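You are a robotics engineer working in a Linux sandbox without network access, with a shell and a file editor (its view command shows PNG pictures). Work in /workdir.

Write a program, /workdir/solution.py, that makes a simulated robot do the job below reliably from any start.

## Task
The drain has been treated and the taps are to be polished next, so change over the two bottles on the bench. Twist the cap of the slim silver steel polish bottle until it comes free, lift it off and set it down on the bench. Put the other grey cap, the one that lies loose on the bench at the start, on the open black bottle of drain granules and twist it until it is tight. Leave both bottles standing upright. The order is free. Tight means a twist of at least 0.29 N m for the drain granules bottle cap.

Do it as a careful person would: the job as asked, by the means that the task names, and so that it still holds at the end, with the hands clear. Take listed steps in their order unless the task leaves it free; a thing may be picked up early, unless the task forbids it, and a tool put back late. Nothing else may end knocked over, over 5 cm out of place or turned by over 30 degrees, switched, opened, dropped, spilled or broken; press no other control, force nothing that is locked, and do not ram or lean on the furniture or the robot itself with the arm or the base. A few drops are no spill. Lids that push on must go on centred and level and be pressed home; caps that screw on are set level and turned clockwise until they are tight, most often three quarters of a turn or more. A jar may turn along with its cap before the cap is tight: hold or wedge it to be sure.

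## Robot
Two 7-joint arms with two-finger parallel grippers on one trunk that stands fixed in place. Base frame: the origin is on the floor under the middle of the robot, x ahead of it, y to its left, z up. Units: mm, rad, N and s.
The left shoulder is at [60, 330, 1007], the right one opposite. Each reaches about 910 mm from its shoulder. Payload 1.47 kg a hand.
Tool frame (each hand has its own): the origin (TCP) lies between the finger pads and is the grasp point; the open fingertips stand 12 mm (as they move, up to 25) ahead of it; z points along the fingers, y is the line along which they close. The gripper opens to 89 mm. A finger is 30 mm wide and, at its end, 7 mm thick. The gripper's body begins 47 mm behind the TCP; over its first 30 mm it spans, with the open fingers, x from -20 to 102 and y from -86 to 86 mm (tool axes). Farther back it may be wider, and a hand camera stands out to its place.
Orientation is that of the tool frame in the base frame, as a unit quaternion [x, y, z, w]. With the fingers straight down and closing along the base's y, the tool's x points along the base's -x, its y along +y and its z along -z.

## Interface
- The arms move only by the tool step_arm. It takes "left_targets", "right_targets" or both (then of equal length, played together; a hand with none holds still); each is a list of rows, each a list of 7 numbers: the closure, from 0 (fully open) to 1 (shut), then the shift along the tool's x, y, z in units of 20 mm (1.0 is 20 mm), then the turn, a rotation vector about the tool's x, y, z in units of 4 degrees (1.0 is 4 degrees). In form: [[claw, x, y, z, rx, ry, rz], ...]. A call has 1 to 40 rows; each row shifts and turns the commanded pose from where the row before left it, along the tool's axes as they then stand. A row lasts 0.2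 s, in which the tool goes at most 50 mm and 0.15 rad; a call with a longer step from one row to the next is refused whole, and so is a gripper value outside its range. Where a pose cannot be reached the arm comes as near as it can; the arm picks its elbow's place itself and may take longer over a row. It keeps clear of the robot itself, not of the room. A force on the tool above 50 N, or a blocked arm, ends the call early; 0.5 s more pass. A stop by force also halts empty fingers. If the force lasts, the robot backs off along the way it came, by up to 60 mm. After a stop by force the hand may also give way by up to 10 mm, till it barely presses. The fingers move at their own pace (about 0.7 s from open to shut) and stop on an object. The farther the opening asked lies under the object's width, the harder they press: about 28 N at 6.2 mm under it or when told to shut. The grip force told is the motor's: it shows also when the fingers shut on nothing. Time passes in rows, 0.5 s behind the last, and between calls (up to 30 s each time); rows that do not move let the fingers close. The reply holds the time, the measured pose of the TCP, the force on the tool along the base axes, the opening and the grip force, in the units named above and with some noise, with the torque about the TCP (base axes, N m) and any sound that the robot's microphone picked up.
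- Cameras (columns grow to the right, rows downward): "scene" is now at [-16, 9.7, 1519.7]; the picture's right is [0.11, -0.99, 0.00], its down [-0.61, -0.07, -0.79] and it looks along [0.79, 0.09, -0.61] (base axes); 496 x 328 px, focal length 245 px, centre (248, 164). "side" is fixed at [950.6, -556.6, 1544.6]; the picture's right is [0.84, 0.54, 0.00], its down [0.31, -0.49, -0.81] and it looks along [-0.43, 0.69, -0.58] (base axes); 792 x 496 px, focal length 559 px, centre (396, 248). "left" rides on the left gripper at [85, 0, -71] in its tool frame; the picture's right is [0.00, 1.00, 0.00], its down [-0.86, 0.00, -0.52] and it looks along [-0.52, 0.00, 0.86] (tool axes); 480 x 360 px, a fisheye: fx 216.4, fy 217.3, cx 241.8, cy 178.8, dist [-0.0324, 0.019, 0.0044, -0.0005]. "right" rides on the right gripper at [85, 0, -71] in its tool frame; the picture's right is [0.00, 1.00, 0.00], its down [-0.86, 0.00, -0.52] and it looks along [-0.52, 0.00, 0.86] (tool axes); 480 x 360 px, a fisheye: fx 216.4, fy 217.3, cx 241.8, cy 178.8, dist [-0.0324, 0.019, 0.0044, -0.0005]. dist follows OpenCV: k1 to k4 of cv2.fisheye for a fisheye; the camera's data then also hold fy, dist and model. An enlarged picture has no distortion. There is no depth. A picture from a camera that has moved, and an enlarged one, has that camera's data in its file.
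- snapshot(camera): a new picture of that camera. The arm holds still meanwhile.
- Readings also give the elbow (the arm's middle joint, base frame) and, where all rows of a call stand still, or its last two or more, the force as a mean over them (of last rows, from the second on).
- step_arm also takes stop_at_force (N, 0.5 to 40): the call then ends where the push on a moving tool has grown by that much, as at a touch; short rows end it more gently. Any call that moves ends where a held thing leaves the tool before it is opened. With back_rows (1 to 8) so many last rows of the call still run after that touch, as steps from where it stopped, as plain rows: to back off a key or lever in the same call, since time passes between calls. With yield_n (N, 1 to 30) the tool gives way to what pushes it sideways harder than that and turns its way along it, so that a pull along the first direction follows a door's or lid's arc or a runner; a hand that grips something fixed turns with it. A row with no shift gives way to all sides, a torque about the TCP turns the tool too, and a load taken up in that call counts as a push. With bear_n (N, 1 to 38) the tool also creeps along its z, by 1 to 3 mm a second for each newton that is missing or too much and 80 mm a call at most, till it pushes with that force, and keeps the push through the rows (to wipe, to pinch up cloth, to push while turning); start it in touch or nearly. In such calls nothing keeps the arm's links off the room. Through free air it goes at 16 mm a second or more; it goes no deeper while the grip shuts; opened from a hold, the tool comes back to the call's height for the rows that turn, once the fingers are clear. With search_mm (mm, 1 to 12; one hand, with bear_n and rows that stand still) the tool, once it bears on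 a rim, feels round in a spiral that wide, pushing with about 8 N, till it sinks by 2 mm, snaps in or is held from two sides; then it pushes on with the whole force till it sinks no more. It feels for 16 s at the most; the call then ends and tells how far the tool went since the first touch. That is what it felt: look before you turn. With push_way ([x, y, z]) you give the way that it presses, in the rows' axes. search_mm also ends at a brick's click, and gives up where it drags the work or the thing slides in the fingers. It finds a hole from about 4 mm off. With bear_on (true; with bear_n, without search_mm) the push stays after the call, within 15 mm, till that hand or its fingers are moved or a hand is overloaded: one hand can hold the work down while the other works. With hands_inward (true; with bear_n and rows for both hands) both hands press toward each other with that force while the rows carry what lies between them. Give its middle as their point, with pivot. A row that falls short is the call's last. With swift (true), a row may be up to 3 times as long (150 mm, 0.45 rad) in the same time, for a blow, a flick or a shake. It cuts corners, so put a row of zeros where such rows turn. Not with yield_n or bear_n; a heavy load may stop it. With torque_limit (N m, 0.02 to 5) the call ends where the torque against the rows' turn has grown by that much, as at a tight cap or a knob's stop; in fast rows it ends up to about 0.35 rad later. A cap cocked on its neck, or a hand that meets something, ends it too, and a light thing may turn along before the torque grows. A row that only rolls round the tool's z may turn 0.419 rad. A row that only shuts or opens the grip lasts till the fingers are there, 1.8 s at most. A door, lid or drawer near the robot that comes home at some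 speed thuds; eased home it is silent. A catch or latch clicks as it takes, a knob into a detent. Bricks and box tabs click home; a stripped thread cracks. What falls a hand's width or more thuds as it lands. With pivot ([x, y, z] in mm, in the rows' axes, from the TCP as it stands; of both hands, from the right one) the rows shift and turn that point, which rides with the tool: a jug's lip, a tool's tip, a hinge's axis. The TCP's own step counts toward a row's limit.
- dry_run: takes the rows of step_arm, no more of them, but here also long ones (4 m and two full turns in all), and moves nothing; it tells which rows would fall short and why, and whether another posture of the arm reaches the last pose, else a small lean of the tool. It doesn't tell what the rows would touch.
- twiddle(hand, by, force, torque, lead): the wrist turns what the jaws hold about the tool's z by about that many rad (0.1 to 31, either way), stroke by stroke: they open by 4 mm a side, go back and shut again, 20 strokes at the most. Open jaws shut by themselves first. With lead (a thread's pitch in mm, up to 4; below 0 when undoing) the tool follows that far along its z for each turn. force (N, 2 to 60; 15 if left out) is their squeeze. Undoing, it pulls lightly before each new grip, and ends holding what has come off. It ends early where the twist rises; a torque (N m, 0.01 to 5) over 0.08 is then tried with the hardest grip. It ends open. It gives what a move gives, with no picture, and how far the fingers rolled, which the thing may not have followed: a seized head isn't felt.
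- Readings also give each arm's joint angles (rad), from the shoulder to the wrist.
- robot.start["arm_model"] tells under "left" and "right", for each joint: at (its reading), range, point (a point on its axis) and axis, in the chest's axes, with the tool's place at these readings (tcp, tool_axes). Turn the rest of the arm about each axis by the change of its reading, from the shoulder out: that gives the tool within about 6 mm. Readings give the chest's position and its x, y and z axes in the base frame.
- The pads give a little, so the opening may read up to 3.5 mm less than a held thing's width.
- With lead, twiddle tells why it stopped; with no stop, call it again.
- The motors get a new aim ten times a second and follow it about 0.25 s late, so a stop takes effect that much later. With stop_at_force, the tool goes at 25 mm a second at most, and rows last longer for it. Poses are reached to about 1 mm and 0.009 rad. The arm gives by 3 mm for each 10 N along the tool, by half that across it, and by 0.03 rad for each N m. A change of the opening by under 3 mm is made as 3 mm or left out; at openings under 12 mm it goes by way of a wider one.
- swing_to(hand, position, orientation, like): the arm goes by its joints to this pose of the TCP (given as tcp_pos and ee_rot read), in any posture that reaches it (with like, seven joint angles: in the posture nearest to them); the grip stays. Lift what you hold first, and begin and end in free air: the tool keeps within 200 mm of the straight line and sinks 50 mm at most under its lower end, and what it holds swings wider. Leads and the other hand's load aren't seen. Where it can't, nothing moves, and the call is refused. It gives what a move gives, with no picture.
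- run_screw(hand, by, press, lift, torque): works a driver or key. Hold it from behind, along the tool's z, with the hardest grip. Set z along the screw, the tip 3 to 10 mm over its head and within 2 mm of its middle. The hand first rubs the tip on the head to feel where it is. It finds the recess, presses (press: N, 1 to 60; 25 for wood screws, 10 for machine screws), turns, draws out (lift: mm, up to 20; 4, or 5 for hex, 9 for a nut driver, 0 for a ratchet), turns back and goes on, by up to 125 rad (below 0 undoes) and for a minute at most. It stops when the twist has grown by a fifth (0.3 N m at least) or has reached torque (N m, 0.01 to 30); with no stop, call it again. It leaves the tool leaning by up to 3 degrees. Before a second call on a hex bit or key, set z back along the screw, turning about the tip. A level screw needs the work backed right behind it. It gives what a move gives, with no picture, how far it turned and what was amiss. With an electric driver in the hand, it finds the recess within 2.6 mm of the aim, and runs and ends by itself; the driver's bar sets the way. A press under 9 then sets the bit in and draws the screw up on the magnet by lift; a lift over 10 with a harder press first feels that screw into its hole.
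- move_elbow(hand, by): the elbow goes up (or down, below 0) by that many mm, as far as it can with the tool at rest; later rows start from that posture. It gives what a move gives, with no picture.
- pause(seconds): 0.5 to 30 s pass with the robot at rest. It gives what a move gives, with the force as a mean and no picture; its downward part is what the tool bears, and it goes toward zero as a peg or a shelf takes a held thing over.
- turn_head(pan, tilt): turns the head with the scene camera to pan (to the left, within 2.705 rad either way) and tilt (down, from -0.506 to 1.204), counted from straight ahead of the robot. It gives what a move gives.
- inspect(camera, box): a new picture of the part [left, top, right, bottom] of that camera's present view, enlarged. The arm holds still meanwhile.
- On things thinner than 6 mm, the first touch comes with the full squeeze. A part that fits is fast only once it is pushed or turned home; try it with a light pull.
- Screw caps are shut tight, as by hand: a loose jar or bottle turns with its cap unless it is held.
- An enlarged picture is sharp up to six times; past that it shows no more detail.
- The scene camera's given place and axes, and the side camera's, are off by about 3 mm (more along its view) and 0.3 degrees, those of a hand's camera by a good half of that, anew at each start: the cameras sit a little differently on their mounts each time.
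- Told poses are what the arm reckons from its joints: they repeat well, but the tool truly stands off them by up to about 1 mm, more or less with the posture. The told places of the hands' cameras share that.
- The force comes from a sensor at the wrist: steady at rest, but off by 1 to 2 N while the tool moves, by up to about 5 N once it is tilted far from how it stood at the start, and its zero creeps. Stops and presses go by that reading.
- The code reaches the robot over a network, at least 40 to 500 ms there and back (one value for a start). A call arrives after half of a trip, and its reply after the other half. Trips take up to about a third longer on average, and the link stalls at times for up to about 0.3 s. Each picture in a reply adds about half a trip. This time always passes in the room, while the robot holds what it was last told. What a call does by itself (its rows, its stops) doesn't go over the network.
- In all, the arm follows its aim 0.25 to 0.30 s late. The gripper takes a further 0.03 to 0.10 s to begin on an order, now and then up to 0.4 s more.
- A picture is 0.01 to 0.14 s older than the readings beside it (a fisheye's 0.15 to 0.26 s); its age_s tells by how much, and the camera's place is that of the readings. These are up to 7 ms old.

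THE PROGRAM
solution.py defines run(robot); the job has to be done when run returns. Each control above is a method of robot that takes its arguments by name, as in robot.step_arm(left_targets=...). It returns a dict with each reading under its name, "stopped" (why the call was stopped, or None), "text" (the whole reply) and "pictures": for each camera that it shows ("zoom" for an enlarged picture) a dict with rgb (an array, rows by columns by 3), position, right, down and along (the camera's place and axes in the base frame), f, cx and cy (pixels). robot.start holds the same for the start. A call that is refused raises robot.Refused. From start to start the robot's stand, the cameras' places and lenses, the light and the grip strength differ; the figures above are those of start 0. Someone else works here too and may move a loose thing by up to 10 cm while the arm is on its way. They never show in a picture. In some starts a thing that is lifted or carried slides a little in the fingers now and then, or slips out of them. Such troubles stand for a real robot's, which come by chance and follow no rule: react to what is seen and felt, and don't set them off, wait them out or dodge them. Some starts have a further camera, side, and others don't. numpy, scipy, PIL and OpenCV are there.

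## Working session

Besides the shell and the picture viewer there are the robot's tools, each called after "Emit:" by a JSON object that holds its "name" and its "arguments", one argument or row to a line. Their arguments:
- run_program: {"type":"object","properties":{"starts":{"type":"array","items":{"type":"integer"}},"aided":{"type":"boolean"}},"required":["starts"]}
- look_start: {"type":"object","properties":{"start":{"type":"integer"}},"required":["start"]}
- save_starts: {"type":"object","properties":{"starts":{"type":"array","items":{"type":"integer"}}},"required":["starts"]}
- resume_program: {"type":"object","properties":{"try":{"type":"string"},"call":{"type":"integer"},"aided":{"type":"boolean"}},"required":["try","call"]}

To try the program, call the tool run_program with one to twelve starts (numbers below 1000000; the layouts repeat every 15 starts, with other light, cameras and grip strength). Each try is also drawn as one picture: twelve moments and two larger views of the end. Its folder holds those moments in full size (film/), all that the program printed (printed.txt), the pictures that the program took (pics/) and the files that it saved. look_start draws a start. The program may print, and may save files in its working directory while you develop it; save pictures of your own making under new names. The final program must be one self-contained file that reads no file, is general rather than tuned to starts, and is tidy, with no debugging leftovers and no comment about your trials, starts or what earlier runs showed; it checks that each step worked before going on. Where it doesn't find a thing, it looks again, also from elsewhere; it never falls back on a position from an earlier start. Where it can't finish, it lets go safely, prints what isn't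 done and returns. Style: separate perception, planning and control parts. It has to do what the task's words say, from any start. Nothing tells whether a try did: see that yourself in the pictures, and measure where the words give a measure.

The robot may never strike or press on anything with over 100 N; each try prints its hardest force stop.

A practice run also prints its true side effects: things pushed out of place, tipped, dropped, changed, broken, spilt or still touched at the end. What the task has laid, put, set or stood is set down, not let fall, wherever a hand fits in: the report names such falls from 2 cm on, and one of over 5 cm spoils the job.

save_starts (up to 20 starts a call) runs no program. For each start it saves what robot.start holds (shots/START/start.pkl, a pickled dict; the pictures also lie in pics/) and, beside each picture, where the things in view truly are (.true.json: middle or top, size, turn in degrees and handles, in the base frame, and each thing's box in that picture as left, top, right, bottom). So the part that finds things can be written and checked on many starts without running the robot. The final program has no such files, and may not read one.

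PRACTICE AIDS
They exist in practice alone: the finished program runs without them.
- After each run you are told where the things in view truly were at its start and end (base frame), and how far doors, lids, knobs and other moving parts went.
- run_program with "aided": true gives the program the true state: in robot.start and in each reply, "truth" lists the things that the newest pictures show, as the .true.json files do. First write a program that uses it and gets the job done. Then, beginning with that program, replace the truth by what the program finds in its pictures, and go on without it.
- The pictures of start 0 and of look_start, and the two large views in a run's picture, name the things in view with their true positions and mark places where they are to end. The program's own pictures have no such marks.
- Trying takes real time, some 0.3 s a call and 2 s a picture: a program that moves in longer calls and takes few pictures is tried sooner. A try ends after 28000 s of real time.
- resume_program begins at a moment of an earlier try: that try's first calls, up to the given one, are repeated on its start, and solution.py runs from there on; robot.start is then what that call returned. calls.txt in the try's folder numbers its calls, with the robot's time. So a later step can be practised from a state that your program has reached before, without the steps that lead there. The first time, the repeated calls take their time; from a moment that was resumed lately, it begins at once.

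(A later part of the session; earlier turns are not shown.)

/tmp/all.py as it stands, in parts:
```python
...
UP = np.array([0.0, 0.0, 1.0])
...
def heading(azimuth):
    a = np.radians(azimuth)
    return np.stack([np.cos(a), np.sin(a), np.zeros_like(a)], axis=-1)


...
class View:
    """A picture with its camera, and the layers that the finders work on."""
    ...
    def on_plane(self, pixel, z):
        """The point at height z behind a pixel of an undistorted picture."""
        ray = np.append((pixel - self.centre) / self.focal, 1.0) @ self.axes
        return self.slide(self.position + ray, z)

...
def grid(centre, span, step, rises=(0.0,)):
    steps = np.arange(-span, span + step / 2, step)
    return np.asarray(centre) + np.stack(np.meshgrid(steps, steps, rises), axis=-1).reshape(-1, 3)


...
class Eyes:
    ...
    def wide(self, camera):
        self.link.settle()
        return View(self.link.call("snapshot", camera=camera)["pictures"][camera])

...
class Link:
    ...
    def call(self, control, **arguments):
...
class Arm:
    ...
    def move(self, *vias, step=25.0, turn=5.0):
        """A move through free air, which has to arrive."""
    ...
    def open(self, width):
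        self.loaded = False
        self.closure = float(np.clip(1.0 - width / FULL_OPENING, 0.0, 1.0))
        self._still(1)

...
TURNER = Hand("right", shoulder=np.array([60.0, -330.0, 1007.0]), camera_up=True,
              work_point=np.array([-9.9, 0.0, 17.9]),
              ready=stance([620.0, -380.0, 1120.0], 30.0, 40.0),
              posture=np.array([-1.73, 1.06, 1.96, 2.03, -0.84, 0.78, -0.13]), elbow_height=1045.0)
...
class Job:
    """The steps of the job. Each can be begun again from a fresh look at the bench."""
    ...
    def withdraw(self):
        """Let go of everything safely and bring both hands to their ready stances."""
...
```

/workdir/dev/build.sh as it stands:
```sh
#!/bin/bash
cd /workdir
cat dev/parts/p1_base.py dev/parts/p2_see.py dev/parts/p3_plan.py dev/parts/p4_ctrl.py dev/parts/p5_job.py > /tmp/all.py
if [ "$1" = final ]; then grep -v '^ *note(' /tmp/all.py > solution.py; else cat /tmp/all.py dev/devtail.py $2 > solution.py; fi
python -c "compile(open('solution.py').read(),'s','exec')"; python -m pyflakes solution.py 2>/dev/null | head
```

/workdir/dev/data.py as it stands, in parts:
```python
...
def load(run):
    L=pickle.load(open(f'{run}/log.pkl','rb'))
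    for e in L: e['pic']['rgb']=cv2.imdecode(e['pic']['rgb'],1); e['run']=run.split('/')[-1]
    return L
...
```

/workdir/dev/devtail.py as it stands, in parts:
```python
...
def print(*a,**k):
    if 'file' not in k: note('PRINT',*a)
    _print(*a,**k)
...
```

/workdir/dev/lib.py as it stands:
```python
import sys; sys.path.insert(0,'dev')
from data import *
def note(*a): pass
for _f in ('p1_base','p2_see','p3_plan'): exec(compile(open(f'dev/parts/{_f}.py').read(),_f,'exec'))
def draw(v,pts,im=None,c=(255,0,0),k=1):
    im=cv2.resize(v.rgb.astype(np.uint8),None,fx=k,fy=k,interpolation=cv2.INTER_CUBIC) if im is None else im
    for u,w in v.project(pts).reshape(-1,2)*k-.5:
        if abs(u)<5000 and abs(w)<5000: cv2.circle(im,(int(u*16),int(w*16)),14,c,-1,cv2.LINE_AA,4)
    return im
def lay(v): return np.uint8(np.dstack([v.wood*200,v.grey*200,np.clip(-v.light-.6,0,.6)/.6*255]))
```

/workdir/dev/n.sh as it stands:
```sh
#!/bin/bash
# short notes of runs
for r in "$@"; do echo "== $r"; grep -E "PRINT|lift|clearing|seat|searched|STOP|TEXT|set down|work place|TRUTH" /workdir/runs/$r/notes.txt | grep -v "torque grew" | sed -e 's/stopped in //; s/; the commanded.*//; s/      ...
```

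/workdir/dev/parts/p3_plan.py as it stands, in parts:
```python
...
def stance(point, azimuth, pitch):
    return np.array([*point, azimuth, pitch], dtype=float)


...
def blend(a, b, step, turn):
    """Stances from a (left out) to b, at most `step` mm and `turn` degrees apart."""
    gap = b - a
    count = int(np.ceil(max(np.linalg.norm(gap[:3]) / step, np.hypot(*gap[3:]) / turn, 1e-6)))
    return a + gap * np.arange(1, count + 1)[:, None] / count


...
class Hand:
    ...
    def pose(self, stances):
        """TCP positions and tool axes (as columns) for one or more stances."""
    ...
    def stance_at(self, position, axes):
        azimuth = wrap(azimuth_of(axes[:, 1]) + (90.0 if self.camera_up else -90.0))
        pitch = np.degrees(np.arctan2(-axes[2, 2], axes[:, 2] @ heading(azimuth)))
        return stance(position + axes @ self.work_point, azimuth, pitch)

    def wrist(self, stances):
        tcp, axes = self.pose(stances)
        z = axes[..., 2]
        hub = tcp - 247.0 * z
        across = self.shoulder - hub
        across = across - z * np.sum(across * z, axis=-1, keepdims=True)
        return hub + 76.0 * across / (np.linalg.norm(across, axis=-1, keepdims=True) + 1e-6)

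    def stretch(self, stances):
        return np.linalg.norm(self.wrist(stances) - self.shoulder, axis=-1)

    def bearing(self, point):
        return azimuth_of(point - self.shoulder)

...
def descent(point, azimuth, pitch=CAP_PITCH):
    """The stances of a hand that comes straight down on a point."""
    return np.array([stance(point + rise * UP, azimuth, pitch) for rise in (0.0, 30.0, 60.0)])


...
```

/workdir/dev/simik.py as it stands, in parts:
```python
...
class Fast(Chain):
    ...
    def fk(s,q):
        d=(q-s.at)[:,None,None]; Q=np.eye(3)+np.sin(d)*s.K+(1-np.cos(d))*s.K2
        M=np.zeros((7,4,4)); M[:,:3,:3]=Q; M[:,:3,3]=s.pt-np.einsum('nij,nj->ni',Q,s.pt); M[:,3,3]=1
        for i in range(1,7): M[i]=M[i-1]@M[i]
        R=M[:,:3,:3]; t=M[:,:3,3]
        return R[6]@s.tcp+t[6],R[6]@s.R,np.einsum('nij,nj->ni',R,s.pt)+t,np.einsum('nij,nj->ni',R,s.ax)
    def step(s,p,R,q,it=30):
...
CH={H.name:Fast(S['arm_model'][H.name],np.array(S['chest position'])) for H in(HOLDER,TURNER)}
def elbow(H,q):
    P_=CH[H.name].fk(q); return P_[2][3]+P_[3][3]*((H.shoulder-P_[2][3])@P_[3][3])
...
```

```bash
cd /workdir; dev/n.sh 024_start9 024_start1 024_start7 024_start0
```

```text
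== 024_start9
[1]  T drain cap [670, -170, 869] 0
[21] work place [688.8 -18.6 859.7] ((-2), (54))
[40]  T drain cap [670, -171, 893] 0
[40] lift [([ 715.7, -112.2,  895.3,   82. ,   35. ]), ([ 715.7, -112.2, 1149.3,   82. ,   35. ]), ([ 691.1,  -20.4, 1149.3,   54.
[41]    STOP step_arm row 26 (right hand): the held thing left the tool
[41]    TEXT heard: thud
[41] PRINT Setback: what the right hand held has slipped out of it.
[45]  T drain cap [619, -563, 869] 180
[61] clearing None
[107]  T drain cap [619, -564, 893] 180
[108]  T drain cap [646, -439, 895] 180
[109]  T drain cap [644, -446, 893] 95
[110]  T drain cap [645, -446, 877] 95
[111]  T drain cap [645, -444, 877] 90
[119]    STOP step_arm row 15 (right hand): the arm was blocked (forearm on something outside)
[119] PRINT Setback: the right hand did not get where it was sent: row 15 (right hand): the arm was blocked (forearm on something 
[136] clearing None
[157]  T drain cap [644, -444, 902] 90
[158]  T drain cap [675, -378, 904] 90
[159]  T drain cap [675, -380, 890] 5
[160]  T drain cap [675, -381, 870] 5
[161]  T drain cap [674, -381, 869] 0
[173] work place [690.9 -17.7 862.2] ((-2), (54))
[192]  T drain cap [674, -382, 894] 0
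[192] lift [([ 692.2, -114.2,  895.3,   90. ,   35. ]), ([ 692.2, -114.2, 1149.3,   90. ,   35. ]), ([ 692.2,  -19.2, 1149.3,   54
[193]  T drain cap [693, -15, 1123] 3
[198] seat [ -1.1  -2.1 -23.8] short by 12.30
[199]  T drain cap [694, -20, 1106] 0
[199]    STOP step_arm row 3 (right hand): it sank and bears again, or is held from two sides
[199] searched, short by 0.37
[273] work place [687.3 203.2 861.3] ((14), (70))
[310]  T steel cap [690, 199, 1087] 0
[311]  T steel cap [689, 199, 1115] 0
[311] set down [630.4 138.9 870.3  69.4  35. ]
[312]  T steel cap [629, 138, 896] 4
[313]  T steel cap [629, 137, 870] 4
[314]  T steel cap [629, 137, 869] 0
[349] PRINT Done: capping the drain granules bottle.
[349] PRINT Done: uncapping the steel polish bottle.
[349] PRINT Done: setting its cap down on the bench.
[349] PRINT Done: leaving both bottles upright in their places.
== 024_start1
[1]  T drain cap [670, -170, 869] 0
[21] work place [687.4 -19.7 862.3] ((-2), (54))
[40]  T drain cap [670, -171, 894] 0
[40] lift [([671.9, -90.3, 895.3,  82. ,  35. ]), ([ 671.9,  -90.3, 1149.3,   82. ,   35. ]), ([ 690.1,  -22.7, 1149.3,   54. ,   
[41]  T drain cap [703, -71, 877] 90
[41]    STOP step_arm row 18 (right hand): the held thing left the tool
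[41] PRINT Setback: what the right hand held has slipped out of it.
[66]  T drain cap [703, -71, 902] 90
[67]  T drain cap [623, -163, 906] 90
[68]  T drain cap [623, -163, 877] 90
[85]  T drain cap [622, -164, 901] 90
[86]  T drain cap [605, -156, 904] 90
[87]  T drain cap [602, -141, 869] 180
[87]    STOP step_arm row 12 (right hand): the held thing left the tool
[87] PRINT Setback: what the right hand held has slipped out of it.
[111]  T drain cap [602, -143, 894] 180
[112]  T drain cap [630, -246, 897] 180
[113]  T drain cap [630, -249, 895] 95
[114]  T drain cap [630, -249, 877] 95
[115]  T drain cap [629, -247, 877] 90
[131]  T drain cap [629, -247, 901] 90
[133]  T drain cap [629, -244, 888] 5
[134]  T drain cap [629, -245, 870] 5
[135]  T drain cap [629, -244, 869] 0
[147] work place [687.1 -21.6 861.1] ((-2), (54))
[166]  T drain cap [630, -248, 894] 0
[166] lift [([ 688.6, -118.4,  894.9,   90. ,   35. ]), ([ 688.6, -118.4, 1148.9,   90. ,   35. ]), ([ 688.6,  -23.4, 1148.9,   54
[167]  T drain cap [681, -166, 879] 132
[167]    STOP step_arm row 29 (right hand): the held thing left the tool
[167]    TEXT heard: thud
[167] PRINT Setback: what the right hand held has slipped out of it.
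[168]  T drain cap [688, -186, 869] 180
[192]  T drain cap [689, -189, 893] 180
[193]  T drain cap [671, -263, 896] 180
[194]  T drain cap [671, -266, 895] 95
[195]  T drain cap [671, -266, 877] 95
[196]  T drain cap [672, -264, 877] 90
[212]  T drain cap [670, -280, 879] 125
[213]  T drain cap [682, -305, 869] 180
[213]    STOP step_arm row 1 (right hand): the held thing left the tool
[213] PRINT Setback: what the right hand held has slipped out of it.
[237]  T drain cap [683, -307, 894] 180
[238]  T drain cap [651, -366, 897] 180
[239]  T drain cap [651, -369, 895] 95
[240]  T drain cap [651, -369, 877] 95
[241]  T drain cap [649, -367, 877] 90
[257]  T drain cap [650, -367, 901] 89
[259]  T drain cap [651, -364, 888] 4
[260]  T drain cap [651, -364, 870] 4
[261]  T drain cap [650, -364, 869] 0
[273] work place [687.4 -22.7 861.2] ((-2), (54))
[292]  T drain cap [650, -367, 894] 0
[292] lift [([ 688.5, -120.4,  894.9,   90. ,   35. ]), ([ 688.5, -120.4, 1148.9,   90. ,   35. ]), ([ 688.5,  -25.4, 1148.9,   54
[293]  T drain cap [687, -27, 1124] 1
[298] seat [  1.5   1.9 -26.5] short by 14.45
[299]  T drain cap [686, -24, 1106] 1
[299]    STOP step_arm row 3 (right hand): it sank and bears again, or is held from two sides
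[299] searched, short by 2.53
[364] work place [686.1 201.8 860.9] ((14), (70))
[401]  T steel cap [689, 198, 1087] 0
[402]  T steel cap [689, 198, 1115] 0
[402] set down [643.5 123.7 869.9  52.9  35. ]
[403]  T steel cap [644, 122, 895] 5
[404]  T steel cap [644, 122, 870] 4
[405]  T steel cap [643, 121, 869] 0
[440] PRINT Done: capping the drain granules bottle.
[440] PRINT Done: uncapping the steel polish bottle.
[440] PRINT Done: setting its cap down on the bench.
[440] PRINT Done: leaving both bottles upright in their places.
== 024_start7
[1]  T drain cap [670, -170, 869] 0
[3]  T steel cap [690, 200, 1067] 0
[21] work place [683.5 -18.3 859.3] ((-2), (54))
[40]  T drain cap [659, -166, 871] 8
[40] lift [([669.9, -92.8, 894.9,  90. ,  35. ]), ([ 669.9,  -92.8, 1148.9,   90. ,   35. ]), ([ 688. ,  -25.2, 1148.9,   54. ,   
[41]  T drain cap [654, -160, 869] 0
[41]    STOP step_arm row 1 (right hand): the held thing left the tool
[41] PRINT Setback: what the right hand held has slipped out of it.
[68] work place [681.7 -22.6 860.9] ((-2), (54))
[87]  T drain cap [654, -159, 895] 0
[87] lift [([669.2, -93.8, 894.9,  90. ,  35. ]), ([ 669.2,  -93.8, 1148.9,   90. ,   35. ]), ([ 687.3,  -26.1, 1148.9,   54. ,   
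[88]  T drain cap [688, -25, 1126] 4
[93]  T drain cap [688, -27, 1106] 0
[93] seat [ -0.1  -0.2 -27.7] short by 0.82
[160] work place [682.5 203.6 860.9] ((14), (70))
[197]  T steel cap [691, 196, 1086] 0
[198]  T steel cap [691, 195, 1114] 0
[199] set down [644.  123.3 869.9  52.8  35. ]
[200]  T steel cap [642, 123, 896] 3
[201]  T steel cap [642, 123, 870] 3
[236] PRINT Done: capping the drain granules bottle.
[236] PRINT Done: uncapping the steel polish bottle.
[236] PRINT Done: setting its cap down on the bench.
[236] PRINT Done: leaving both bottles upright in their places.
== 024_start0
[1]  T drain cap [770, -170, 869] 0
[3]  T steel cap [790, 200, 1067] 0
[21] work place [790.3 -19.2 860.8] ((-6), (50))
[40]  T drain cap [770, -172, 894] 0
[40] lift [([ 790. , -114.2,  894.4,   58. ,   35. ]), ([ 790. , -114.2, 1148.4,   58. ,   35. ]), ([ 790. ,  -19.2, 1148.4,   50.
[41]  T drain cap [791, -15, 1127] 0
[46]  T drain cap [791, -19, 1106] 0
[46] seat [ -0.4  -3.7 -24.9] short by -0.64
[105] work place [709.4 181.7 860.4] ((10), (66))
[106]  T steel tle [711, 181, 970] 0
[106]  T steel cap [711, 181, 1071] 0
[147]  T steel cap [711, 180, 1088] 0
[148]  T steel cap [711, 180, 1116] 0
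[148] set down [726.4  75.9 869.4  31.3  35. ]
[149]  T steel cap [727, 74, 897] 0
[150]  T steel cap [727, 73, 870] 0
[155]  T steel tle [790, 201, 972] 0
[192] PRINT Done: capping the drain granules bottle.
[192] PRINT Done: uncapping the steel polish bottle.
[192] PRINT Done: setting its cap down on the bench.
[192] PRINT Done: leaving both bottles upright in their places.
```

```bash
cd /workdir; sed -n '/^\[41\]/,/^\[160\]/p' runs/024_start9/notes.txt | grep -v "bottle " | cut -c1-140; sed -n '/^\[41\]/,/^\[175\]/p' runs/024_start9/joints.txt | cut -d'|' -f1; ls runs/024_start9/film; sed -n '105,122p' runs/024_start9/calls.txt | paste - - -
```

```text
[41]    STOP step_arm stopped in row 26 (right hand): the held thing left the tool; the commanded pose is now the measured
[41]    TEXT heard: thud
[41] PRINT Setback: what the right hand held has slipped out of it.
[44] route right 1 70.07 25.00
[45]       TRUTH drain cap [619.0, -563.0, 869.0] 180
[47] route left 1 62.66 25.00
[56] standing [944.7 -47.4 858.9] 0.27
[56] lying Cap(centre=array([1003.8,  -35.6,  878.3]), lie='side', axis=np.float64(8.0)) 0.75
[56] route right 1 200.00 25.00
[59] route left 1 200.00 25.00
[61] clearing None
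[61] route right 1 200.00 25.00
[64] route left 1 200.00 25.00
[69] standing [944.5 -47.8 859.4] 0.26
[69] lying Cap(centre=array([999.1, -71.4, 878.3]), lie='side', axis=np.float64(116.0)) 0.71
[70] standing [ 953.8 -544.5  893.5] 0.27
[70] lying Cap(centre=array([ 945.5, -565.1,  878.3]), lie='side', axis=np.float64(108.0)) 0.73
[71] standing [ 843.7 -267.1  879.9] 0.19
[71] lying Cap(centre=array([ 844.1, -278.5,  878.3]), lie='side', axis=np.float64(4.0)) 0.74
[72] route right 1 177.41 25.00
[76] standing [ 861.7 -286.4  879.2] 0.18
[76] lying Cap(centre=array([ 871. , -239.3,  878.3]), lie='side', axis=np.float64(96.0)) 0.80
[77] route right 1 151.45 25.00
[81] standing [ 889.1 -239.8  877.1] 0.13
[81] lying Cap(centre=array([ 853.3, -265.1,  878.3]), lie='side', axis=np.float64(92.0)) 0.71
[84] standing [936.3 -51.  874. ] 0.19
[84] lying Cap(centre=array([1002.9,  -26.9,  878.3]), lie='side', axis=np.float64(132.0)) 0.76
[85] standing [ 854.7 -116.4  887.2] 0.18
[85] lying Cap(centre=array([870.1, -98.2, 878.3]), lie='side', axis=np.float64(156.0)) 0.65
[86] standing [ 855.1 -344.9  895.5] 0.17
[86] lying Cap(centre=array([ 852.7, -353.9,  878.3]), lie='side', axis=np.float64(96.0)) 0.73
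[87] standing [ 939.7 -188.9  872.6] 0.11
[87] lying Cap(centre=array([ 968.9, -210. ,  878.3]), lie='side', axis=np.float64(104.0)) 0.63
[90] standing [ 775.7 -232.   922.6] 0.27
[90] lying Cap(centre=array([ 845.7, -255.3,  878.3]), lie='side', axis=np.float64(100.0)) 0.73
[91] standing [767.2 344.3 917.9] 0.30
[91] lying Cap(centre=array([822. , 397.1, 878.3]), lie='side', axis=np.float64(128.0)) 0.67
[92] standing [ 714.4 -389.7  879.5] 0.19
[92] lying Cap(centre=array([ 726.9, -400. ,  878.3]), lie='side', axis=np.float64(172.0)) 0.74
[93] standing [ 369.8 -321.8 1123.2] 0.29
[93] lying Cap(centre=array([ 618.9, -515.7,  878.3]), lie='side', axis=np.float64(100.0)) 0.67
[93] route right 1 53.84 25.00
[97] standing [ 617.6 -577.1  859.1] 0.95
[98] route right 1 113.69 25.00
[102] standing [ 619.7 -565.8  868.5] 0.90
[104] bench 861.25 861.27
[107]       TRUTH drain cap [619.0, -564.0, 893.0] 180
[107] route right 1 200.00 25.00
[108]       TRUTH drain cap [646.0, -439.0, 895.0] 180
[109]       TRUTH drain cap [644.0, -446.0, 893.0] 95
[110]       TRUTH drain cap [645.0, -446.0, 877.0] 95
[111]       TRUTH drain cap [645.0, -444.0, 877.0] 90
[113] route right 1 200.00 25.00
[117] standing [ 641.8 -446.4  873.1] 0.21
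[117] lying Cap(centre=array([ 642.7, -444.5,  878.3]), lie='side', axis=np.float64(72.0)) 0.96
[118] route right 1 200.00 25.00
[119]    STOP step_arm stopped in row 15 (right hand): the arm was blocked (forearm on something outside); the commanded po
[119] PRINT Setback: the right hand did not get where it was sent: stopped in row 15 (right hand): the arm was blocked (forearm on something
[119] route right 1 200.00 25.00
[122] route left 1 200.00 25.00
[131] standing [948.9 -44.8 855.3] 0.22
[131] lying Cap(centre=array([1004.3,  -34.2,  878.3]), lie='side', axis=np.float64(176.0)) 0.75
[131] route right 1 200.00 25.00
[134] route left 1 200.00 25.00
[136] clearing None
[136] route right 1 200.00 25.00
[139] route left 1 200.00 25.00
[144] standing [949.3 -44.2 854.7] 0.23
[144] lying Cap(centre=array([1007.3,  -31.1,  878.3]), lie='side', axis=np.float64(176.0)) 0.74
[145] standing [ 952.4 -543.3  894.9] 0.27
[145] lying Cap(centre=array([ 946.5, -564.9,  878.3]), lie='side', axis=np.float64(112.0)) 0.72
[146] standing [ 852.3 -272.5  862.8] 0.16
[146] lying Cap(centre=array([ 844.1, -279. ,  878.3]), lie='side', axis=np.float64(4.0)) 0.74
[147] standing [ 636.4 -441.7  832.8] 0.12
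[147] lying Cap(centre=array([ 643.4, -443.2,  878.3]), lie='side', axis=np.float64(76.0)) 0.75
[148] route right 1 200.00 25.00
[152] standing [ 642.  -453.   892.3] 0.22
[152] lying Cap(centre=array([ 643.3, -447.3,  878.3]), lie='side', axis=np.float64(72.0)) 0.82
[154] bench 862.20 861.25
[157]       TRUTH drain cap [644.0, -444.0, 902.0] 90
[157] route right 1 200.00 25.00
[158]       TRUTH drain cap [675.0, -378.0, 904.0] 90
[159]       TRUTH drain cap [675.0, -380.0, 890.0] 5
[160]       TRUTH drain cap [675.0, -381.0, 870.0] 5
[41] step_arm [714.7, -120.1, 1166.7] [-0.51, 1.302, 1.983, 0.969, -0.862, 1.396, -0.78] 
[45] step_arm [612.3, -382.9, 1138.9] [-1.564, 1.363, 2.075, 1.998, -1.187, 1.052, 0.045] 
[46] swing_to [612.9, -384.2, 1138.6] [-1.735, 1.04, 1.957, 2.035, -0.822, 0.77, -0.14] 
[48] step_arm [613.5, -384.0, 1139.4] [-1.45, 1.536, 2.175, 1.981, -1.349, 1.236, 0.091] 
[49] swing_to [613.5, -383.9, 1139.5] [-1.45, 1.536, 2.175, 1.981, -1.349, 1.236, 0.091] 
[58] swing_to [613.1, -384.1, 1139.1] [-1.737, 1.038, 1.955, 2.035, -0.815, 0.764, -0.145] 
[61] swing_to [613.7, -384.1, 1138.9] [-1.45, 1.539, 2.173, 1.981, -1.347, 1.232, 0.087] 
[63] swing_to [613.7, -384.2, 1138.6] [-1.731, 1.045, 1.955, 2.033, -0.822, 0.77, -0.143] 
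[66] swing_to [613.8, -383.4, 1139.1] [-1.445, 1.546, 2.178, 1.981, -1.353, 1.239, 0.089] 
[73] step_arm [790.7, -282.9, 951.5] [-0.967, 1.552, 1.677, 1.744, -2.236, 0.981, 0.902] 
[94] step_arm [575.5, -61.0, 1219.4] [-0.67, 1.058, 2.182, 1.728, -1.595, 1.59, 0.955] 
[99] step_arm [565.2, -534.5, 943.4] [-1.922, 1.702, 1.742, 2.489, -2.307, 1.218, 1.012] 
[104] step_arm [606.2, -560.4, 885.9] [-1.833, 1.686, 1.578, 2.318, -2.452, 1.079, 1.059] 
[108] step_arm [641.8, -452.8, 916.4] [-1.381, 1.721, 1.789, 1.534, -0.867, 1.36, -1.148] 
[109] step_arm [650.1, -428.9, 907.4] [-0.7, 1.056, 1.316, 1.332, -1.368, 1.866, -0.77] 
[110] step_arm [650.3, -428.8, 892.0] [-0.702, 1.068, 1.297, 1.349, -1.372, 1.84, -0.754] 
[112] step_arm [642.6, -453.3, 945.0] [-1.365, 1.672, 1.813, 1.51, -0.824, 1.381, -1.131] 
[114] step_arm [591.5, -434.1, 952.4] [-1.787, 1.337, 1.717, 2.461, -2.19, 0.96, 1.206] 
[119] step_arm [615.4, -483.0, 954.0] [-1.658, 1.663, 1.751, 1.874, -0.944, 1.058, -0.838] 
[120] step_arm [614.3, -385.0, 1137.9] [-1.651, 1.196, 1.997, 2.007, -1.005, 0.897, -0.044] 
[121] swing_to [613.2, -383.8, 1139.3] [-1.735, 1.037, 1.955, 2.032, -0.81, 0.77, -0.148] 
[124] swing_to [613.7, -383.3, 1138.8] [-1.447, 1.546, 2.178, 1.983, -1.358, 1.239, 0.098] 
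[133] swing_to [613.2, -383.9, 1138.7] [-1.737, 1.038, 1.957, 2.037, -0.822, 0.764, -0.141] 
[136] swing_to [613.4, -383.6, 1139.4] [-1.449, 1.539, 2.175, 1.983, -1.353, 1.234, 0.089] 
[138] swing_to [613.9, -383.1, 1139.0] [-1.731, 1.037, 1.955, 2.032, -0.815, 0.768, -0.145] 
[141] swing_to [614.0, -383.9, 1139.6] [-1.447, 1.538, 2.175, 1.977, -1.346, 1.236, 0.087] 
[149] step_arm [629.9, -495.4, 951.4] [-1.314, 1.744, 1.962, 1.349, -0.908, 1.602, -1.183] 
[154] step_arm [638.2, -462.4, 886.9] [-1.415, 1.737, 1.73, 1.55, -0.866, 1.321, -1.192] 
[159] step_arm [676.5, -371.0, 908.6] [-0.511, 1.047, 1.222, 1.21, -1.337, 1.838, -0.827] 
[160] step_arm [676.3, -371.7, 889.4] [-0.525, 1.082, 1.232, 1.234, -1.367, 1.822, -0.805] 
[162] step_arm [670.9, -397.8, 945.8] [-1.21, 1.616, 1.775, 1.415, -0.775, 1.37, -1.18] 
[164] step_arm [618.7, -383.3, 951.1] [-1.642, 1.208, 1.667, 2.379, -2.176, 0.846, 1.267] 
[169] step_arm [618.7, -383.7, 951.1] [-1.642, 1.208, 1.667, 2.377, -2.175, 0.845, 1.264] 
[172] step_arm [618.7, -383.5, 951.1] [-1.642, 1.206, 1.667, 2.377, -2.175, 0.845, 1.265] 
[175] step_arm [681.9, -17.8, 1166.2] [-0.405, 0.691, 1.492, 1.504, -1.593, 1.196, 1.279] 
00_0s.png
01_19s.png
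02_53s.png
03_83s.png
04_115s.png
05_140s.png
06_191s.png
07_239s.png
08_334s.png
09_394s.png
10_514s.png
11_542s.png
105 140.6 s step_arm	106 141.6 s step_arm	107 142.8 s step_arm
108 147.4 s step_arm	109 151.8 s step_arm	110 155.0 s step_arm
111 156.8 s step_arm	112 161.3 s step_arm	113 162.2 s step_arm
114 166.2 s step_arm	115 167.3 s pause	116 167.3 s snapshot
117 167.5 s inspect	118 168.8 s step_arm	119 172.3 s step_arm
120 174.8 s step_arm	121 175.8 s swing_to	122 177.1 s move_elbow
```

View /workdir/runs/024_start9/film.png

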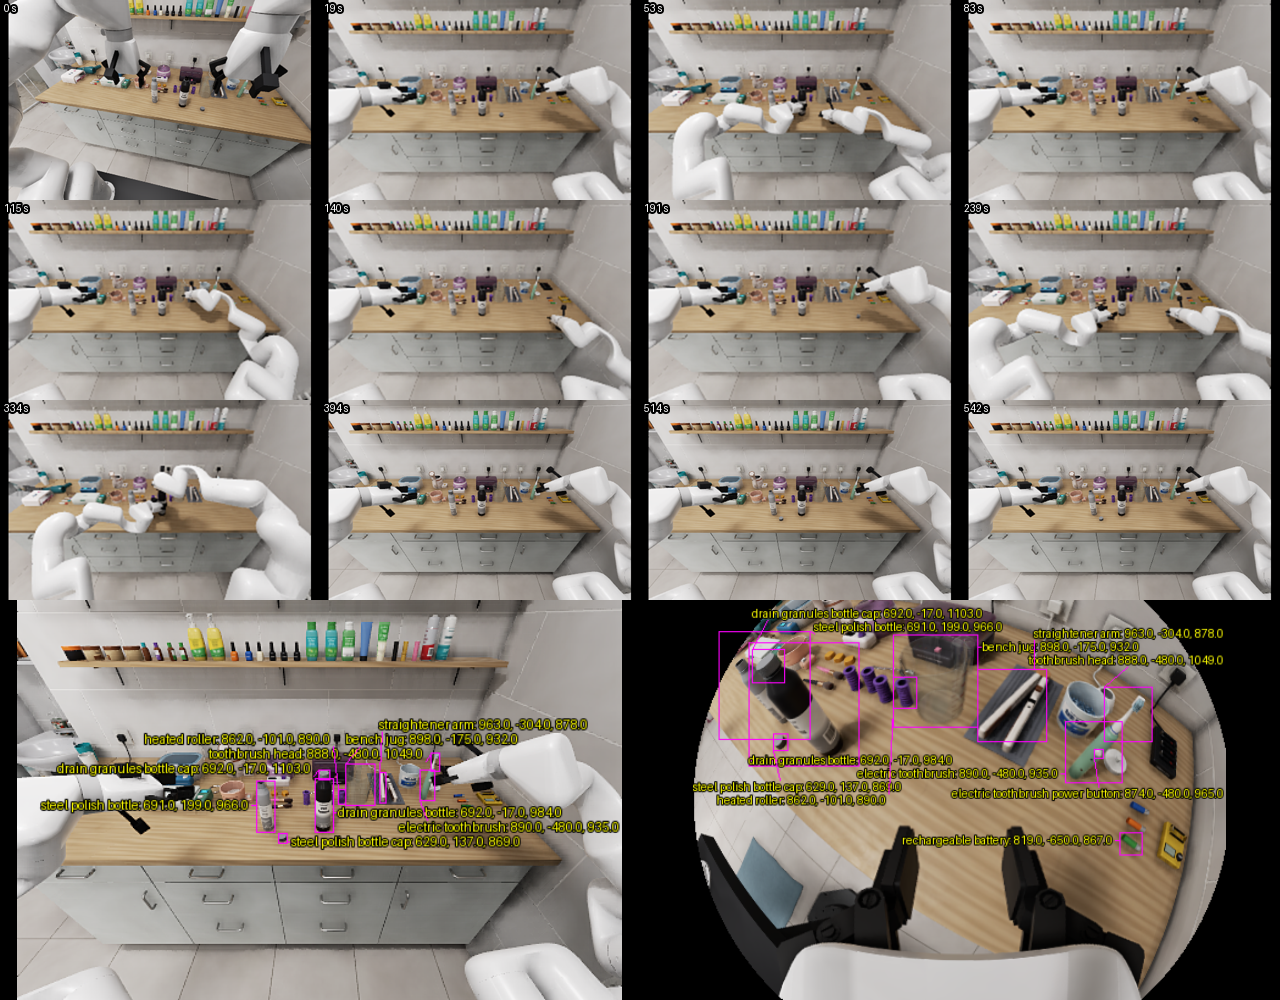

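```bash
cd /workdir; sed -i 's/split(.ATTEMPTS.)/split("SETBACKS")/' dev/simik.py; cat > dev/t23.py <<'E'
exec(open('dev/simik.py').read())
for n,q in ((119,[-1.658,1.663,1.751,1.874,-0.944,1.058,-0.838]),(114,[-1.787,1.337,1.717,2.461,-2.19,0.96,1.206]),(104,[-1.833,1.686,1.578,2.318,-2.452,1.079,1.059]),(108,[-1.381,1.721,1.789,1.534,-0.867,1.36,-1.148]),(149,[-1.314,1.744,1.962,1.349,-0.908,1.602,-1.183]),(154,[-1.415,1.737,1.73,1.55,-0.866,1.321,-1.192]),(48,[-1.45,1.536,2.175,1.981,-1.349,1.236,0.091]),(46,[-1.735,1.04,1.957,2.035,-0.822,0.77,-0.14])):
    p,R,P,A=CH['right'].fk(np.array(q)); print(n,p.round(),TURNER.stance_at(p,R).round(),'elbow',elbow(TURNER,np.array(q)).round(),'wrist',TURNER.wrist(TURNER.stance_at(p,R)).round(),P[4].round(),P[5].round())
E
python dev/t23.py; grep -n "def entries" -A14 dev/data.py; python - <<'E'
exec(open('dev/lib.py').read())
L=load('runs/024_start9')
for e in L:
    if e['n'] in (102,117,152,55): print(e['n'],e['tag'],e['read']['right_elbow'],e['read']['right_joint angles'])
E
```

```text
119 [ 616. -484.  954.] [ 621. -477.  936.   53.   35.] elbow [  86. -626.  989.] wrist [ 430. -605. 1087.] [ 431. -634. 1054.] [ 431. -634. 1054.]
114 [ 591. -434.  952.] [ 600. -436.  933.  -11.   35.] elbow [  50. -618. 1082.] wrist [ 350. -386. 1031.] [ 364. -461. 1071.] [ 364. -461. 1071.]
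104 [ 606. -561.  885.] [ 614. -564.  867.  -23.   35.] elbow [  35. -625.  974.] wrist [ 379. -465.  964.] [ 374. -535.  996.] [ 374. -535.  996.]
108 [ 642. -453.  917.] [ 644. -445.  898.   73.   35.] elbow [ 165. -606.  974.] wrist [ 510. -620. 1063.] [ 510. -642. 1033.] [ 510. -642. 1033.]
149 [ 630. -495.  951.] [ 632. -486.  933.   76.   35.] elbow [ 181. -600.  976.] wrist [ 508. -668. 1099.] [ 508. -690. 1069.] [ 508. -690. 1069.]
154 [ 638. -463.  887.] [ 641. -454.  869.   72.   35.] elbow [ 156. -609.  967.] wrist [ 505. -626. 1036.] [ 503. -648. 1006.] [ 503. -648. 1006.]
48 [ 613. -384. 1139.] [ 620. -380. 1120.   30.   40.] elbow [ 138. -614. 1047.] wrist [ 393. -455. 1254.] [ 411. -508. 1241.] [ 411. -508. 1241.]
46 [ 613. -384. 1139.] [ 619. -380. 1120.   30.   40.] elbow [  68. -577. 1172.] wrist [ 393. -455. 1253.] [ 402. -493. 1241.] [ 402. -493. 1241.]
7:def entries(tag,pat='runs/01[56]_*'):
8-    for r in sorted(glob.glob(pat)):
9-        try: L=load(r)
10-        except FileNotFoundError: continue
11-        for e in L:
12-            if tag in e['tag']: yield e
13-def T(e,n): return np.array(e['truth'][n]['centre'],float)
14-def proj(p,X):
15-    q=np.asarray(X,float)-p['position']; x,y,z=q@p['right'],q@p['down'],q@p['along']
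16-    if p.get('model')=='fisheye':
17-        r=np.hypot(x,y); t=np.arctan2(r,z); k=p['dist']; td=t*(1+k[0]*t**2+k[1]*t**4+k[2]*t**6+k[3]*t**8)
18-        return np.stack([p['cx']+p['f']*td*x/r,p['cy']+p['fy']*td*y/r],-1)
19-    return np.stack([p['cx']+p['f']*x/z,p['cy']+p.get('fy',p['f'])*y/z],-1)
20-def grid(ims,cols,h,out='pics/m.png'):
21-    ims=[cv2.resize(i,(round(i.shape[1]*h/i.shape[0]),h),interpolation=cv2.INTER_AREA) for i in ims]
55 find_cap_snap [138.1, -614.0, 1046.9] [-1.45, 1.536, 2.175, 1.981, -1.349, 1.236, 0.091]
102 look_at_cap_insp [9.2, -622.0, 978.0] [-1.92, 1.702, 1.742, 2.489, -2.307, 1.22, 1.012]
117 look_at_cap_insp [49.9, -618.0, 1082.0] [-1.787, 1.337, 1.717, 2.459, -2.189, 0.958, 1.204]
152 look_at_cap_insp [180.1, -600.0, 976.0] [-1.316, 1.744, 1.962, 1.351, -0.909, 1.6, -1.18]
```

View /workdir/runs/024_start9/film/05_140s.png

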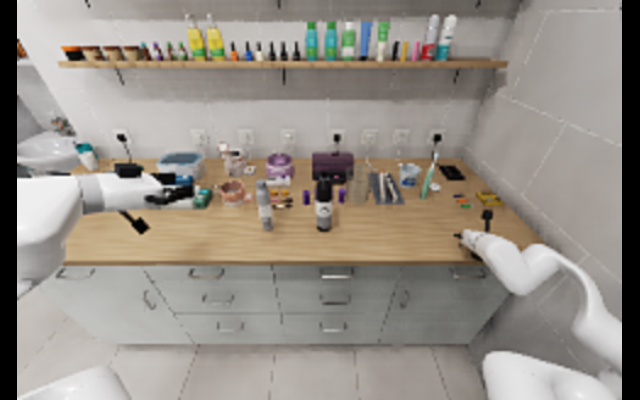

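```bash
cd /workdir; cat > dev/x3.py <<'E'
def _run(robot):
    job=Job(robot); job.withdraw()
    job.turner.move(stance([600,-300,1120],0,40))
    for pan,tilt in((-1.0,0.5),(-1.5,0.6),(1.0,0.5)):
        job.link.call("turn_head",pan=pan,tilt=tilt); job.eyes.wide("scene")
E
dev/build.sh x dev/x3.py
```

```text
(no output)
```

Emit:
{"name": "run_program", "arguments": {
  "starts": [9],
  "aided": true
}}

```text
start 9: the program ran to its end; ended at 23 s after 13 calls; force stops 0; side effects: none; picture: runs/025_start9/film.png
truly, at the start (base frame, mm): steel polish bottle middle [690.0, 200.0, 966.0], turned -90.0 degrees; drain granules bottle middle [690.0, -20.0, 984.0], turned -90.0 degrees; steel polish bottle cap middle [690.0, 200.0, 1067.0], turned -90.0 degrees
truly, at the end (base frame, mm): steel polish bottle middle [690.0, 200.0, 966.0], turned -90.0 degrees; drain granules bottle middle [690.0, -20.0, 984.0], turned -90.0 degrees; steel polish bottle cap middle [690.0, 200.0, 1067.0], turned -90.0 degrees; drain granules bottle cap middle [670.0, -170.0, 869.0], turned -90.0 degrees; toothbrush head middle [888.0, -480.0, 1049.0], turned -90.0 degrees; bench jug middle [875.0, -200.0, 932.0], turned 0.0 degrees; electric toothbrush power button middle [874.0, -480.0, 965.0], slid to -0.0 (shut 0.0, open 3.0); electric toothbrush middle [890.0, -480.0, 935.0], turned -90.0 degrees; heated roller middle [862.0, -101.0, 890.0], turned -90.0 degrees; heated roller middle [850.0, -49.0, 890.0], turned -90.0 degrees
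truly, parts that move: straightener arm turns from 0 (shut) to 9 (open) degrees: 9 at the start, 9 to 9 on the way, 9 at the end; electric toothbrush power button slides from 0 (shut) to 3 (open) mm: -0 at the start, -0 to -0 on the way, -0 at the end
```

```bash
cd /workdir; dev/build.sh; python - <<'E'
exec(open('dev/lib.py').read())
L=load('runs/025_start9')
ims=[e['pic']['rgb'] for e in L if e['cam']=='scene']
__import__('data').grid(ims[:3],2,480)
for e in L: print(e['n'],e['cam'],e['pic']['position'],np.round(e['pic']['along'],2))
E
```

```text
7 scene [ -53.   -76.6 1533.9] [ 0.47 -0.74 -0.48]
10 scene [ -95.6  -88.1 1524.8] [ 0.06 -0.82 -0.57]
13 scene [ -53.    76.6 1533.8] [ 0.47  0.74 -0.48]
```

View /workdir/pics/m.png

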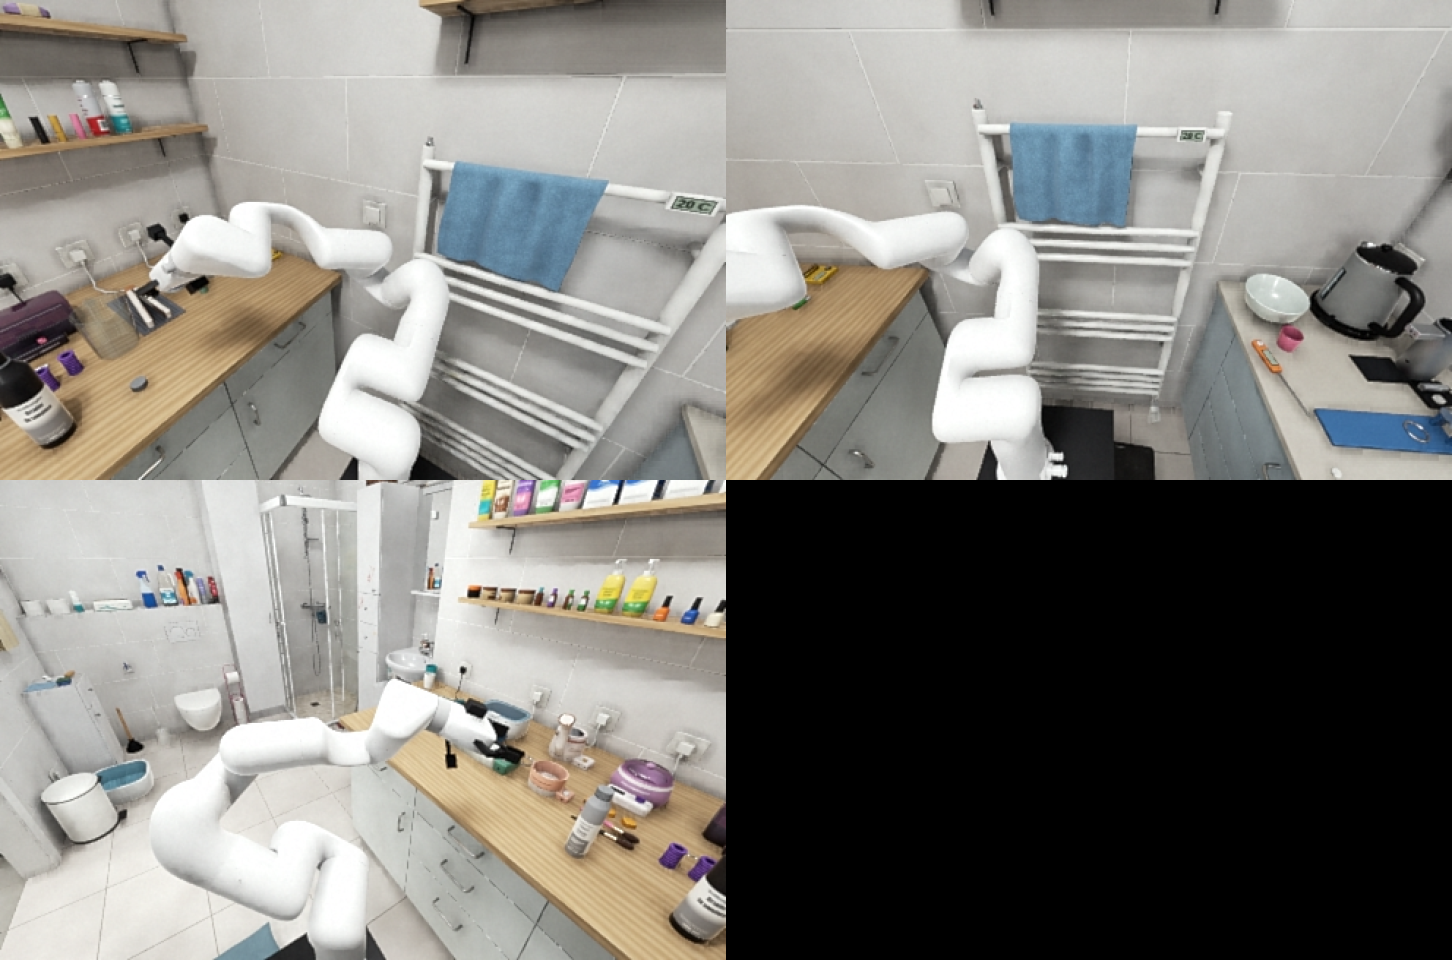

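```bash
cd /workdir; cat > dev/t24.py <<'E'
exec(open('dev/simik.py').read())
import glob,re
def fore(q):
    p,R,P,A=CH['right'].fk(np.array(q)); e=elbow(TURNER,np.array(q))
    back=P[4]+A[4]*((e-P[4])@A[4]); return e,back,P[4],A[4]
if __name__=='__main__':
  for n,q in ((119,[-1.658,1.663,1.751,1.874,-0.944,1.058,-0.838]),(114,[-1.787,1.337,1.717,2.461,-2.19,0.96,1.206]),(104,[-1.833,1.686,1.578,2.318,-2.452,1.079,1.059]),(108,[-1.381,1.721,1.789,1.534,-0.867,1.36,-1.148]),(149,[-1.314,1.744,1.962,1.349,-0.908,1.602,-1.183]),(154,[-1.415,1.737,1.73,1.55,-0.866,1.321,-1.192]),(48,[-1.45,1.536,2.175,1.981,-1.349,1.236,0.091]),(46,[-1.735,1.04,1.957,2.035,-0.822,0.77,-0.14])):
    e,b,w,a=fore(q); print(n,e.round(),b.round(),w.round(),np.linalg.norm(e-b).round())
  L=load('runs/025_start9')
  for e,px in zip(L,([(430,140),(418,255),(700,205)],[(978-726,103),(1225-726,115),(1160-726,390),(1000-726,228)])):
    v=View(e['pic'])
    for p in px:
        ray=np.append((np.array(p)*328/480-v.centre)/v.focal,1)@v.axes
        print(p,[(v.position+ray*(y-v.position[1])/ray[1]).round() for y in(-740,-780)])
  v=View(L[0]['pic']); print('bench corner',v.on_plane(np.array([340,277])*328/480,860).round())
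  v=View(L[1]['pic']); print('bench corner',v.on_plane(np.array([926-726,268])*328/480,860).round())
  for r in sorted(glob.glob('runs/024*')):
    out=[]
    for l in open(r+'/joints.txt'):
        q=eval(re.findall(r'\[[^\]]*\]',l)[2]); e,b,w,a=fore(q); out.append((b[1].round(),l[:5],b.round()))
    print(r,sorted(out,key=lambda o:o[0])[:4])
E
python dev/t24.py
```

```text
119 [  86. -626.  989.] [ 102. -702.  987.] [ 431. -634. 1054.] 78.0
114 [  50. -618. 1082.] [  99. -675. 1102.] [ 364. -461. 1071.] 78.0
104 [  35. -625.  974.] [  72. -693.  967.] [ 374. -535.  996.] 78.0
108 [ 165. -606.  974.] [ 177. -682.  962.] [ 510. -642. 1033.] 78.0
149 [ 181. -600.  976.] [ 185. -675.  957.] [ 508. -690. 1069.] 78.0
154 [ 156. -609.  967.] [ 167. -684.  954.] [ 503. -648. 1006.] 78.0
48 [ 138. -614. 1047.] [ 172. -681. 1067.] [ 411. -508. 1241.] 78.0
46 [  68. -577. 1172.] [  91. -635. 1219.] [ 402. -493. 1241.] 78.0
(430, 140) [array([ 191., -740., 1416.]), array([ 206., -780., 1408.])]
(418, 255) [array([ 191., -740., 1110.]), array([ 205., -780., 1085.])]
(700, 205) [array([-273., -740., 1358.]), array([-286., -780., 1347.])]
(252, 103) [array([ 186., -740., 1415.]), array([ 203., -780., 1408.])]
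(499, 115) [array([-325., -740., 1398.]), array([-339., -780., 1391.])]
(434, 390) [array([-336., -740.,  356.]), array([-351., -780.,  284.])]
(274, 228) [array([ 193., -740., 1104.]), array([ 211., -780., 1078.])]
bench corner [ 526. -815.  860.]
bench corner [ 535. -840.  860.]
runs/024_start0 [(np.float64(-681.0), '[3] s', array([ 174., -681., 1063.])), (np.float64(-681.0), '[94] ', array([ 172., -681., 1067.])), (np.float64(-681.0), '[95] ', array([ 172., -681., 1067.])), (np.float64(-681.0), '[101]', array([ 172., -681., 1068.]))]
runs/024_start1 [(np.float64(-682.0), '[427]', array([ 170., -682., 1066.])), (np.float64(-681.0), '[3] s', array([ 173., -681., 1065.])), (np.float64(-681.0), '[48] ', array([ 174., -681., 1064.])), (np.float64(-681.0), '[49] ', array([ 174., -681., 1064.]))]
runs/024_start3 [(np.float64(-682.0), '[177]', array([ 170., -682., 1067.])), (np.float64(-681.0), '[3] s', array([ 174., -681., 1064.])), (np.float64(-681.0), '[92] ', array([ 172., -681., 1065.])), (np.float64(-681.0), '[93] ', array([ 172., -681., 1065.]))]
runs/024_start7 [(np.float64(-682.0), '[46] ', array([ 163., -682., 1079.])), (np.float64(-681.0), '[3] s', array([ 172., -681., 1065.])), (np.float64(-681.0), '[49] ', array([ 174., -681., 1065.])), (np.float64(-681.0), '[50] ', array([ 173., -681., 1065.]))]
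runs/024_start9 [(np.float64(-702.0), '[119]', array([ 102., -702.,  987.])), (np.float64(-693.0), '[104]', array([  72., -693.,  967.])), (np.float64(-688.0), '[99] ', array([  49., -688.,  982.])), (np.float64(-684.0), '[154]', array([ 167., -684.,  954.]))]
```

```bash
cd /workdir; cat > dev/t25.py <<'E'
__name__='x'; exec(open('dev/t24.py').read())
import sys
class S2(Sim):
    rear=0
    def move(s,*vias,tag=''):
        for b in vias:
            ps,Rs=s.H.pose(blend(s.st,b,25,5))
            for p,R in zip(ps,Rs):
                s.q,e=s.c.step(p,R,s.q); s.worst=max(s.worst,e); s.lim=min(s.lim,(s.q-s.c.rng[:,0]).min(),(s.c.rng[:,1]-s.q).min())
                s.rear=min(s.rear,fore(s.q)[1][1])
            s.st=b
RD=TURNER.ready
if sys.argv[1]=='a':
 for name,Q in(('low',[-1.45,1.54,2.18,1.98,-1.35,1.24,0.09]),('high',[-1.735,1.04,1.957,2.035,-0.822,0.77,-0.14])):
  print(name)
  for y in(-250,-330,-400,-480,-560,-650,-730):
    row=''
    for x in(560,650,780):
      for da in(-45,0,40,75):
        c=np.array([x,y,869.]); a=TURNER.bearing(c)+da
        if TURNER.stretch(descent(c,a)).max()>646 or TURNER.wrist(descent(c,a))[:,1].min()<-680: row+='     -     '; continue
        s=S2(TURNER,RD,Q); s.move(stance(c+55*UP-45*heading(a),a,35),stance(c,a,35),stance(c+25*UP,a,35),stance([680,-230,894],10,35))
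        row+=' %4d %.2f%s'%(s.rear,s.lim,'!' if s.worst>2 else ' ')
      row+='|'
    print(y,row)
E
python dev/t25.py a
```

```text
low
-250  -681 0.52  -684 0.37  -686 0.02  -684 0.00 | -680 0.53  -681 0.44  -682 0.09  -681 0.08 | -678 0.54  -679 0.43  -679 0.18  -679 0.18 |
-330  -682 0.52  -686 0.35  -689 0.00  -687 0.00 | -681 0.52  -683 0.42  -686 0.06  -683 0.06 | -679 0.53  -680 0.41  -680 0.16  -680 0.17 |
-400  -683 0.52  -689 0.36  -692 0.00  -691 0.00 | -681 0.52  -687 0.40  -690 0.04  -686 0.04 | -680 0.53  -681 0.40  -682 0.15  -681 0.15 |
-480  -684 0.52  -691 0.35  -694 0.00  -694 0.00 | -683 0.52  -690 0.37  -693 0.03  -690 0.03 | -681 0.53  -684 0.38  -685 0.15  -683 0.14 |
-560  -686 0.52  -693 0.32  -696 0.00  -696 0.00 | -684 0.52  -694 0.34  -696 0.03      -     | -682 0.52  -688 0.36  -689 0.16      -     |
-650  -688 0.52  -695 0.29  -698 0.00      -     | -686 0.52  -698 0.31  -698 0.04      -     | -683 0.52  -693 0.34  -693 0.18      -     |
-730  -689 0.51  -696 0.27  -699 0.00      -     | -688 0.52  -700 0.29      -          -     | -685 0.52  -696 0.33      -          -     |
high
-250  -620 0.00! -630 0.00  -673 0.61  -689 0.43 | -619 0.00! -628 0.63  -664 0.79  -676 0.45 | -618 0.68  -627 0.70  -642 0.65  -658 0.48 |
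-330  -623 0.00! -629 0.47  -675 0.59  -699 0.42 | -622 0.00! -628 0.61  -678 0.78  -687 0.44 | -621 0.69  -627 0.72  -654 0.66  -665 0.48 |
-400  -623 0.00! -628 0.49  -678 0.61  -702 0.41 | -623 0.00! -627 0.61  -684 0.77  -695 0.44 | -623 0.70  -628 0.74  -667 0.65  -671 0.48 |
-480  -625 0.00! -629 0.54  -680 0.67  -702 0.40 | -624 0.00! -629 0.61  -689 0.76  -701 0.43 | -624 0.70  -629 0.75  -679 0.63  -678 0.48 |
-560  -626 0.00! -630 0.62  -681 0.73  -701 0.40 | -626 0.00! -631 0.68  -695 0.73      -     | -625 0.70  -631 0.75  -685 0.60      -     |
-650  -627 0.00! -632 0.67  -685 0.73      -     | -627 0.36  -632 0.76  -700 0.68      -     | -626 0.69  -632 0.75  -688 0.56      -     |
-730  -628 0.00! -636 0.73  -690 0.69      -     | -628 0.75  -633 0.76      -          -     | -627 0.69  -634 0.75      -          -     |
```

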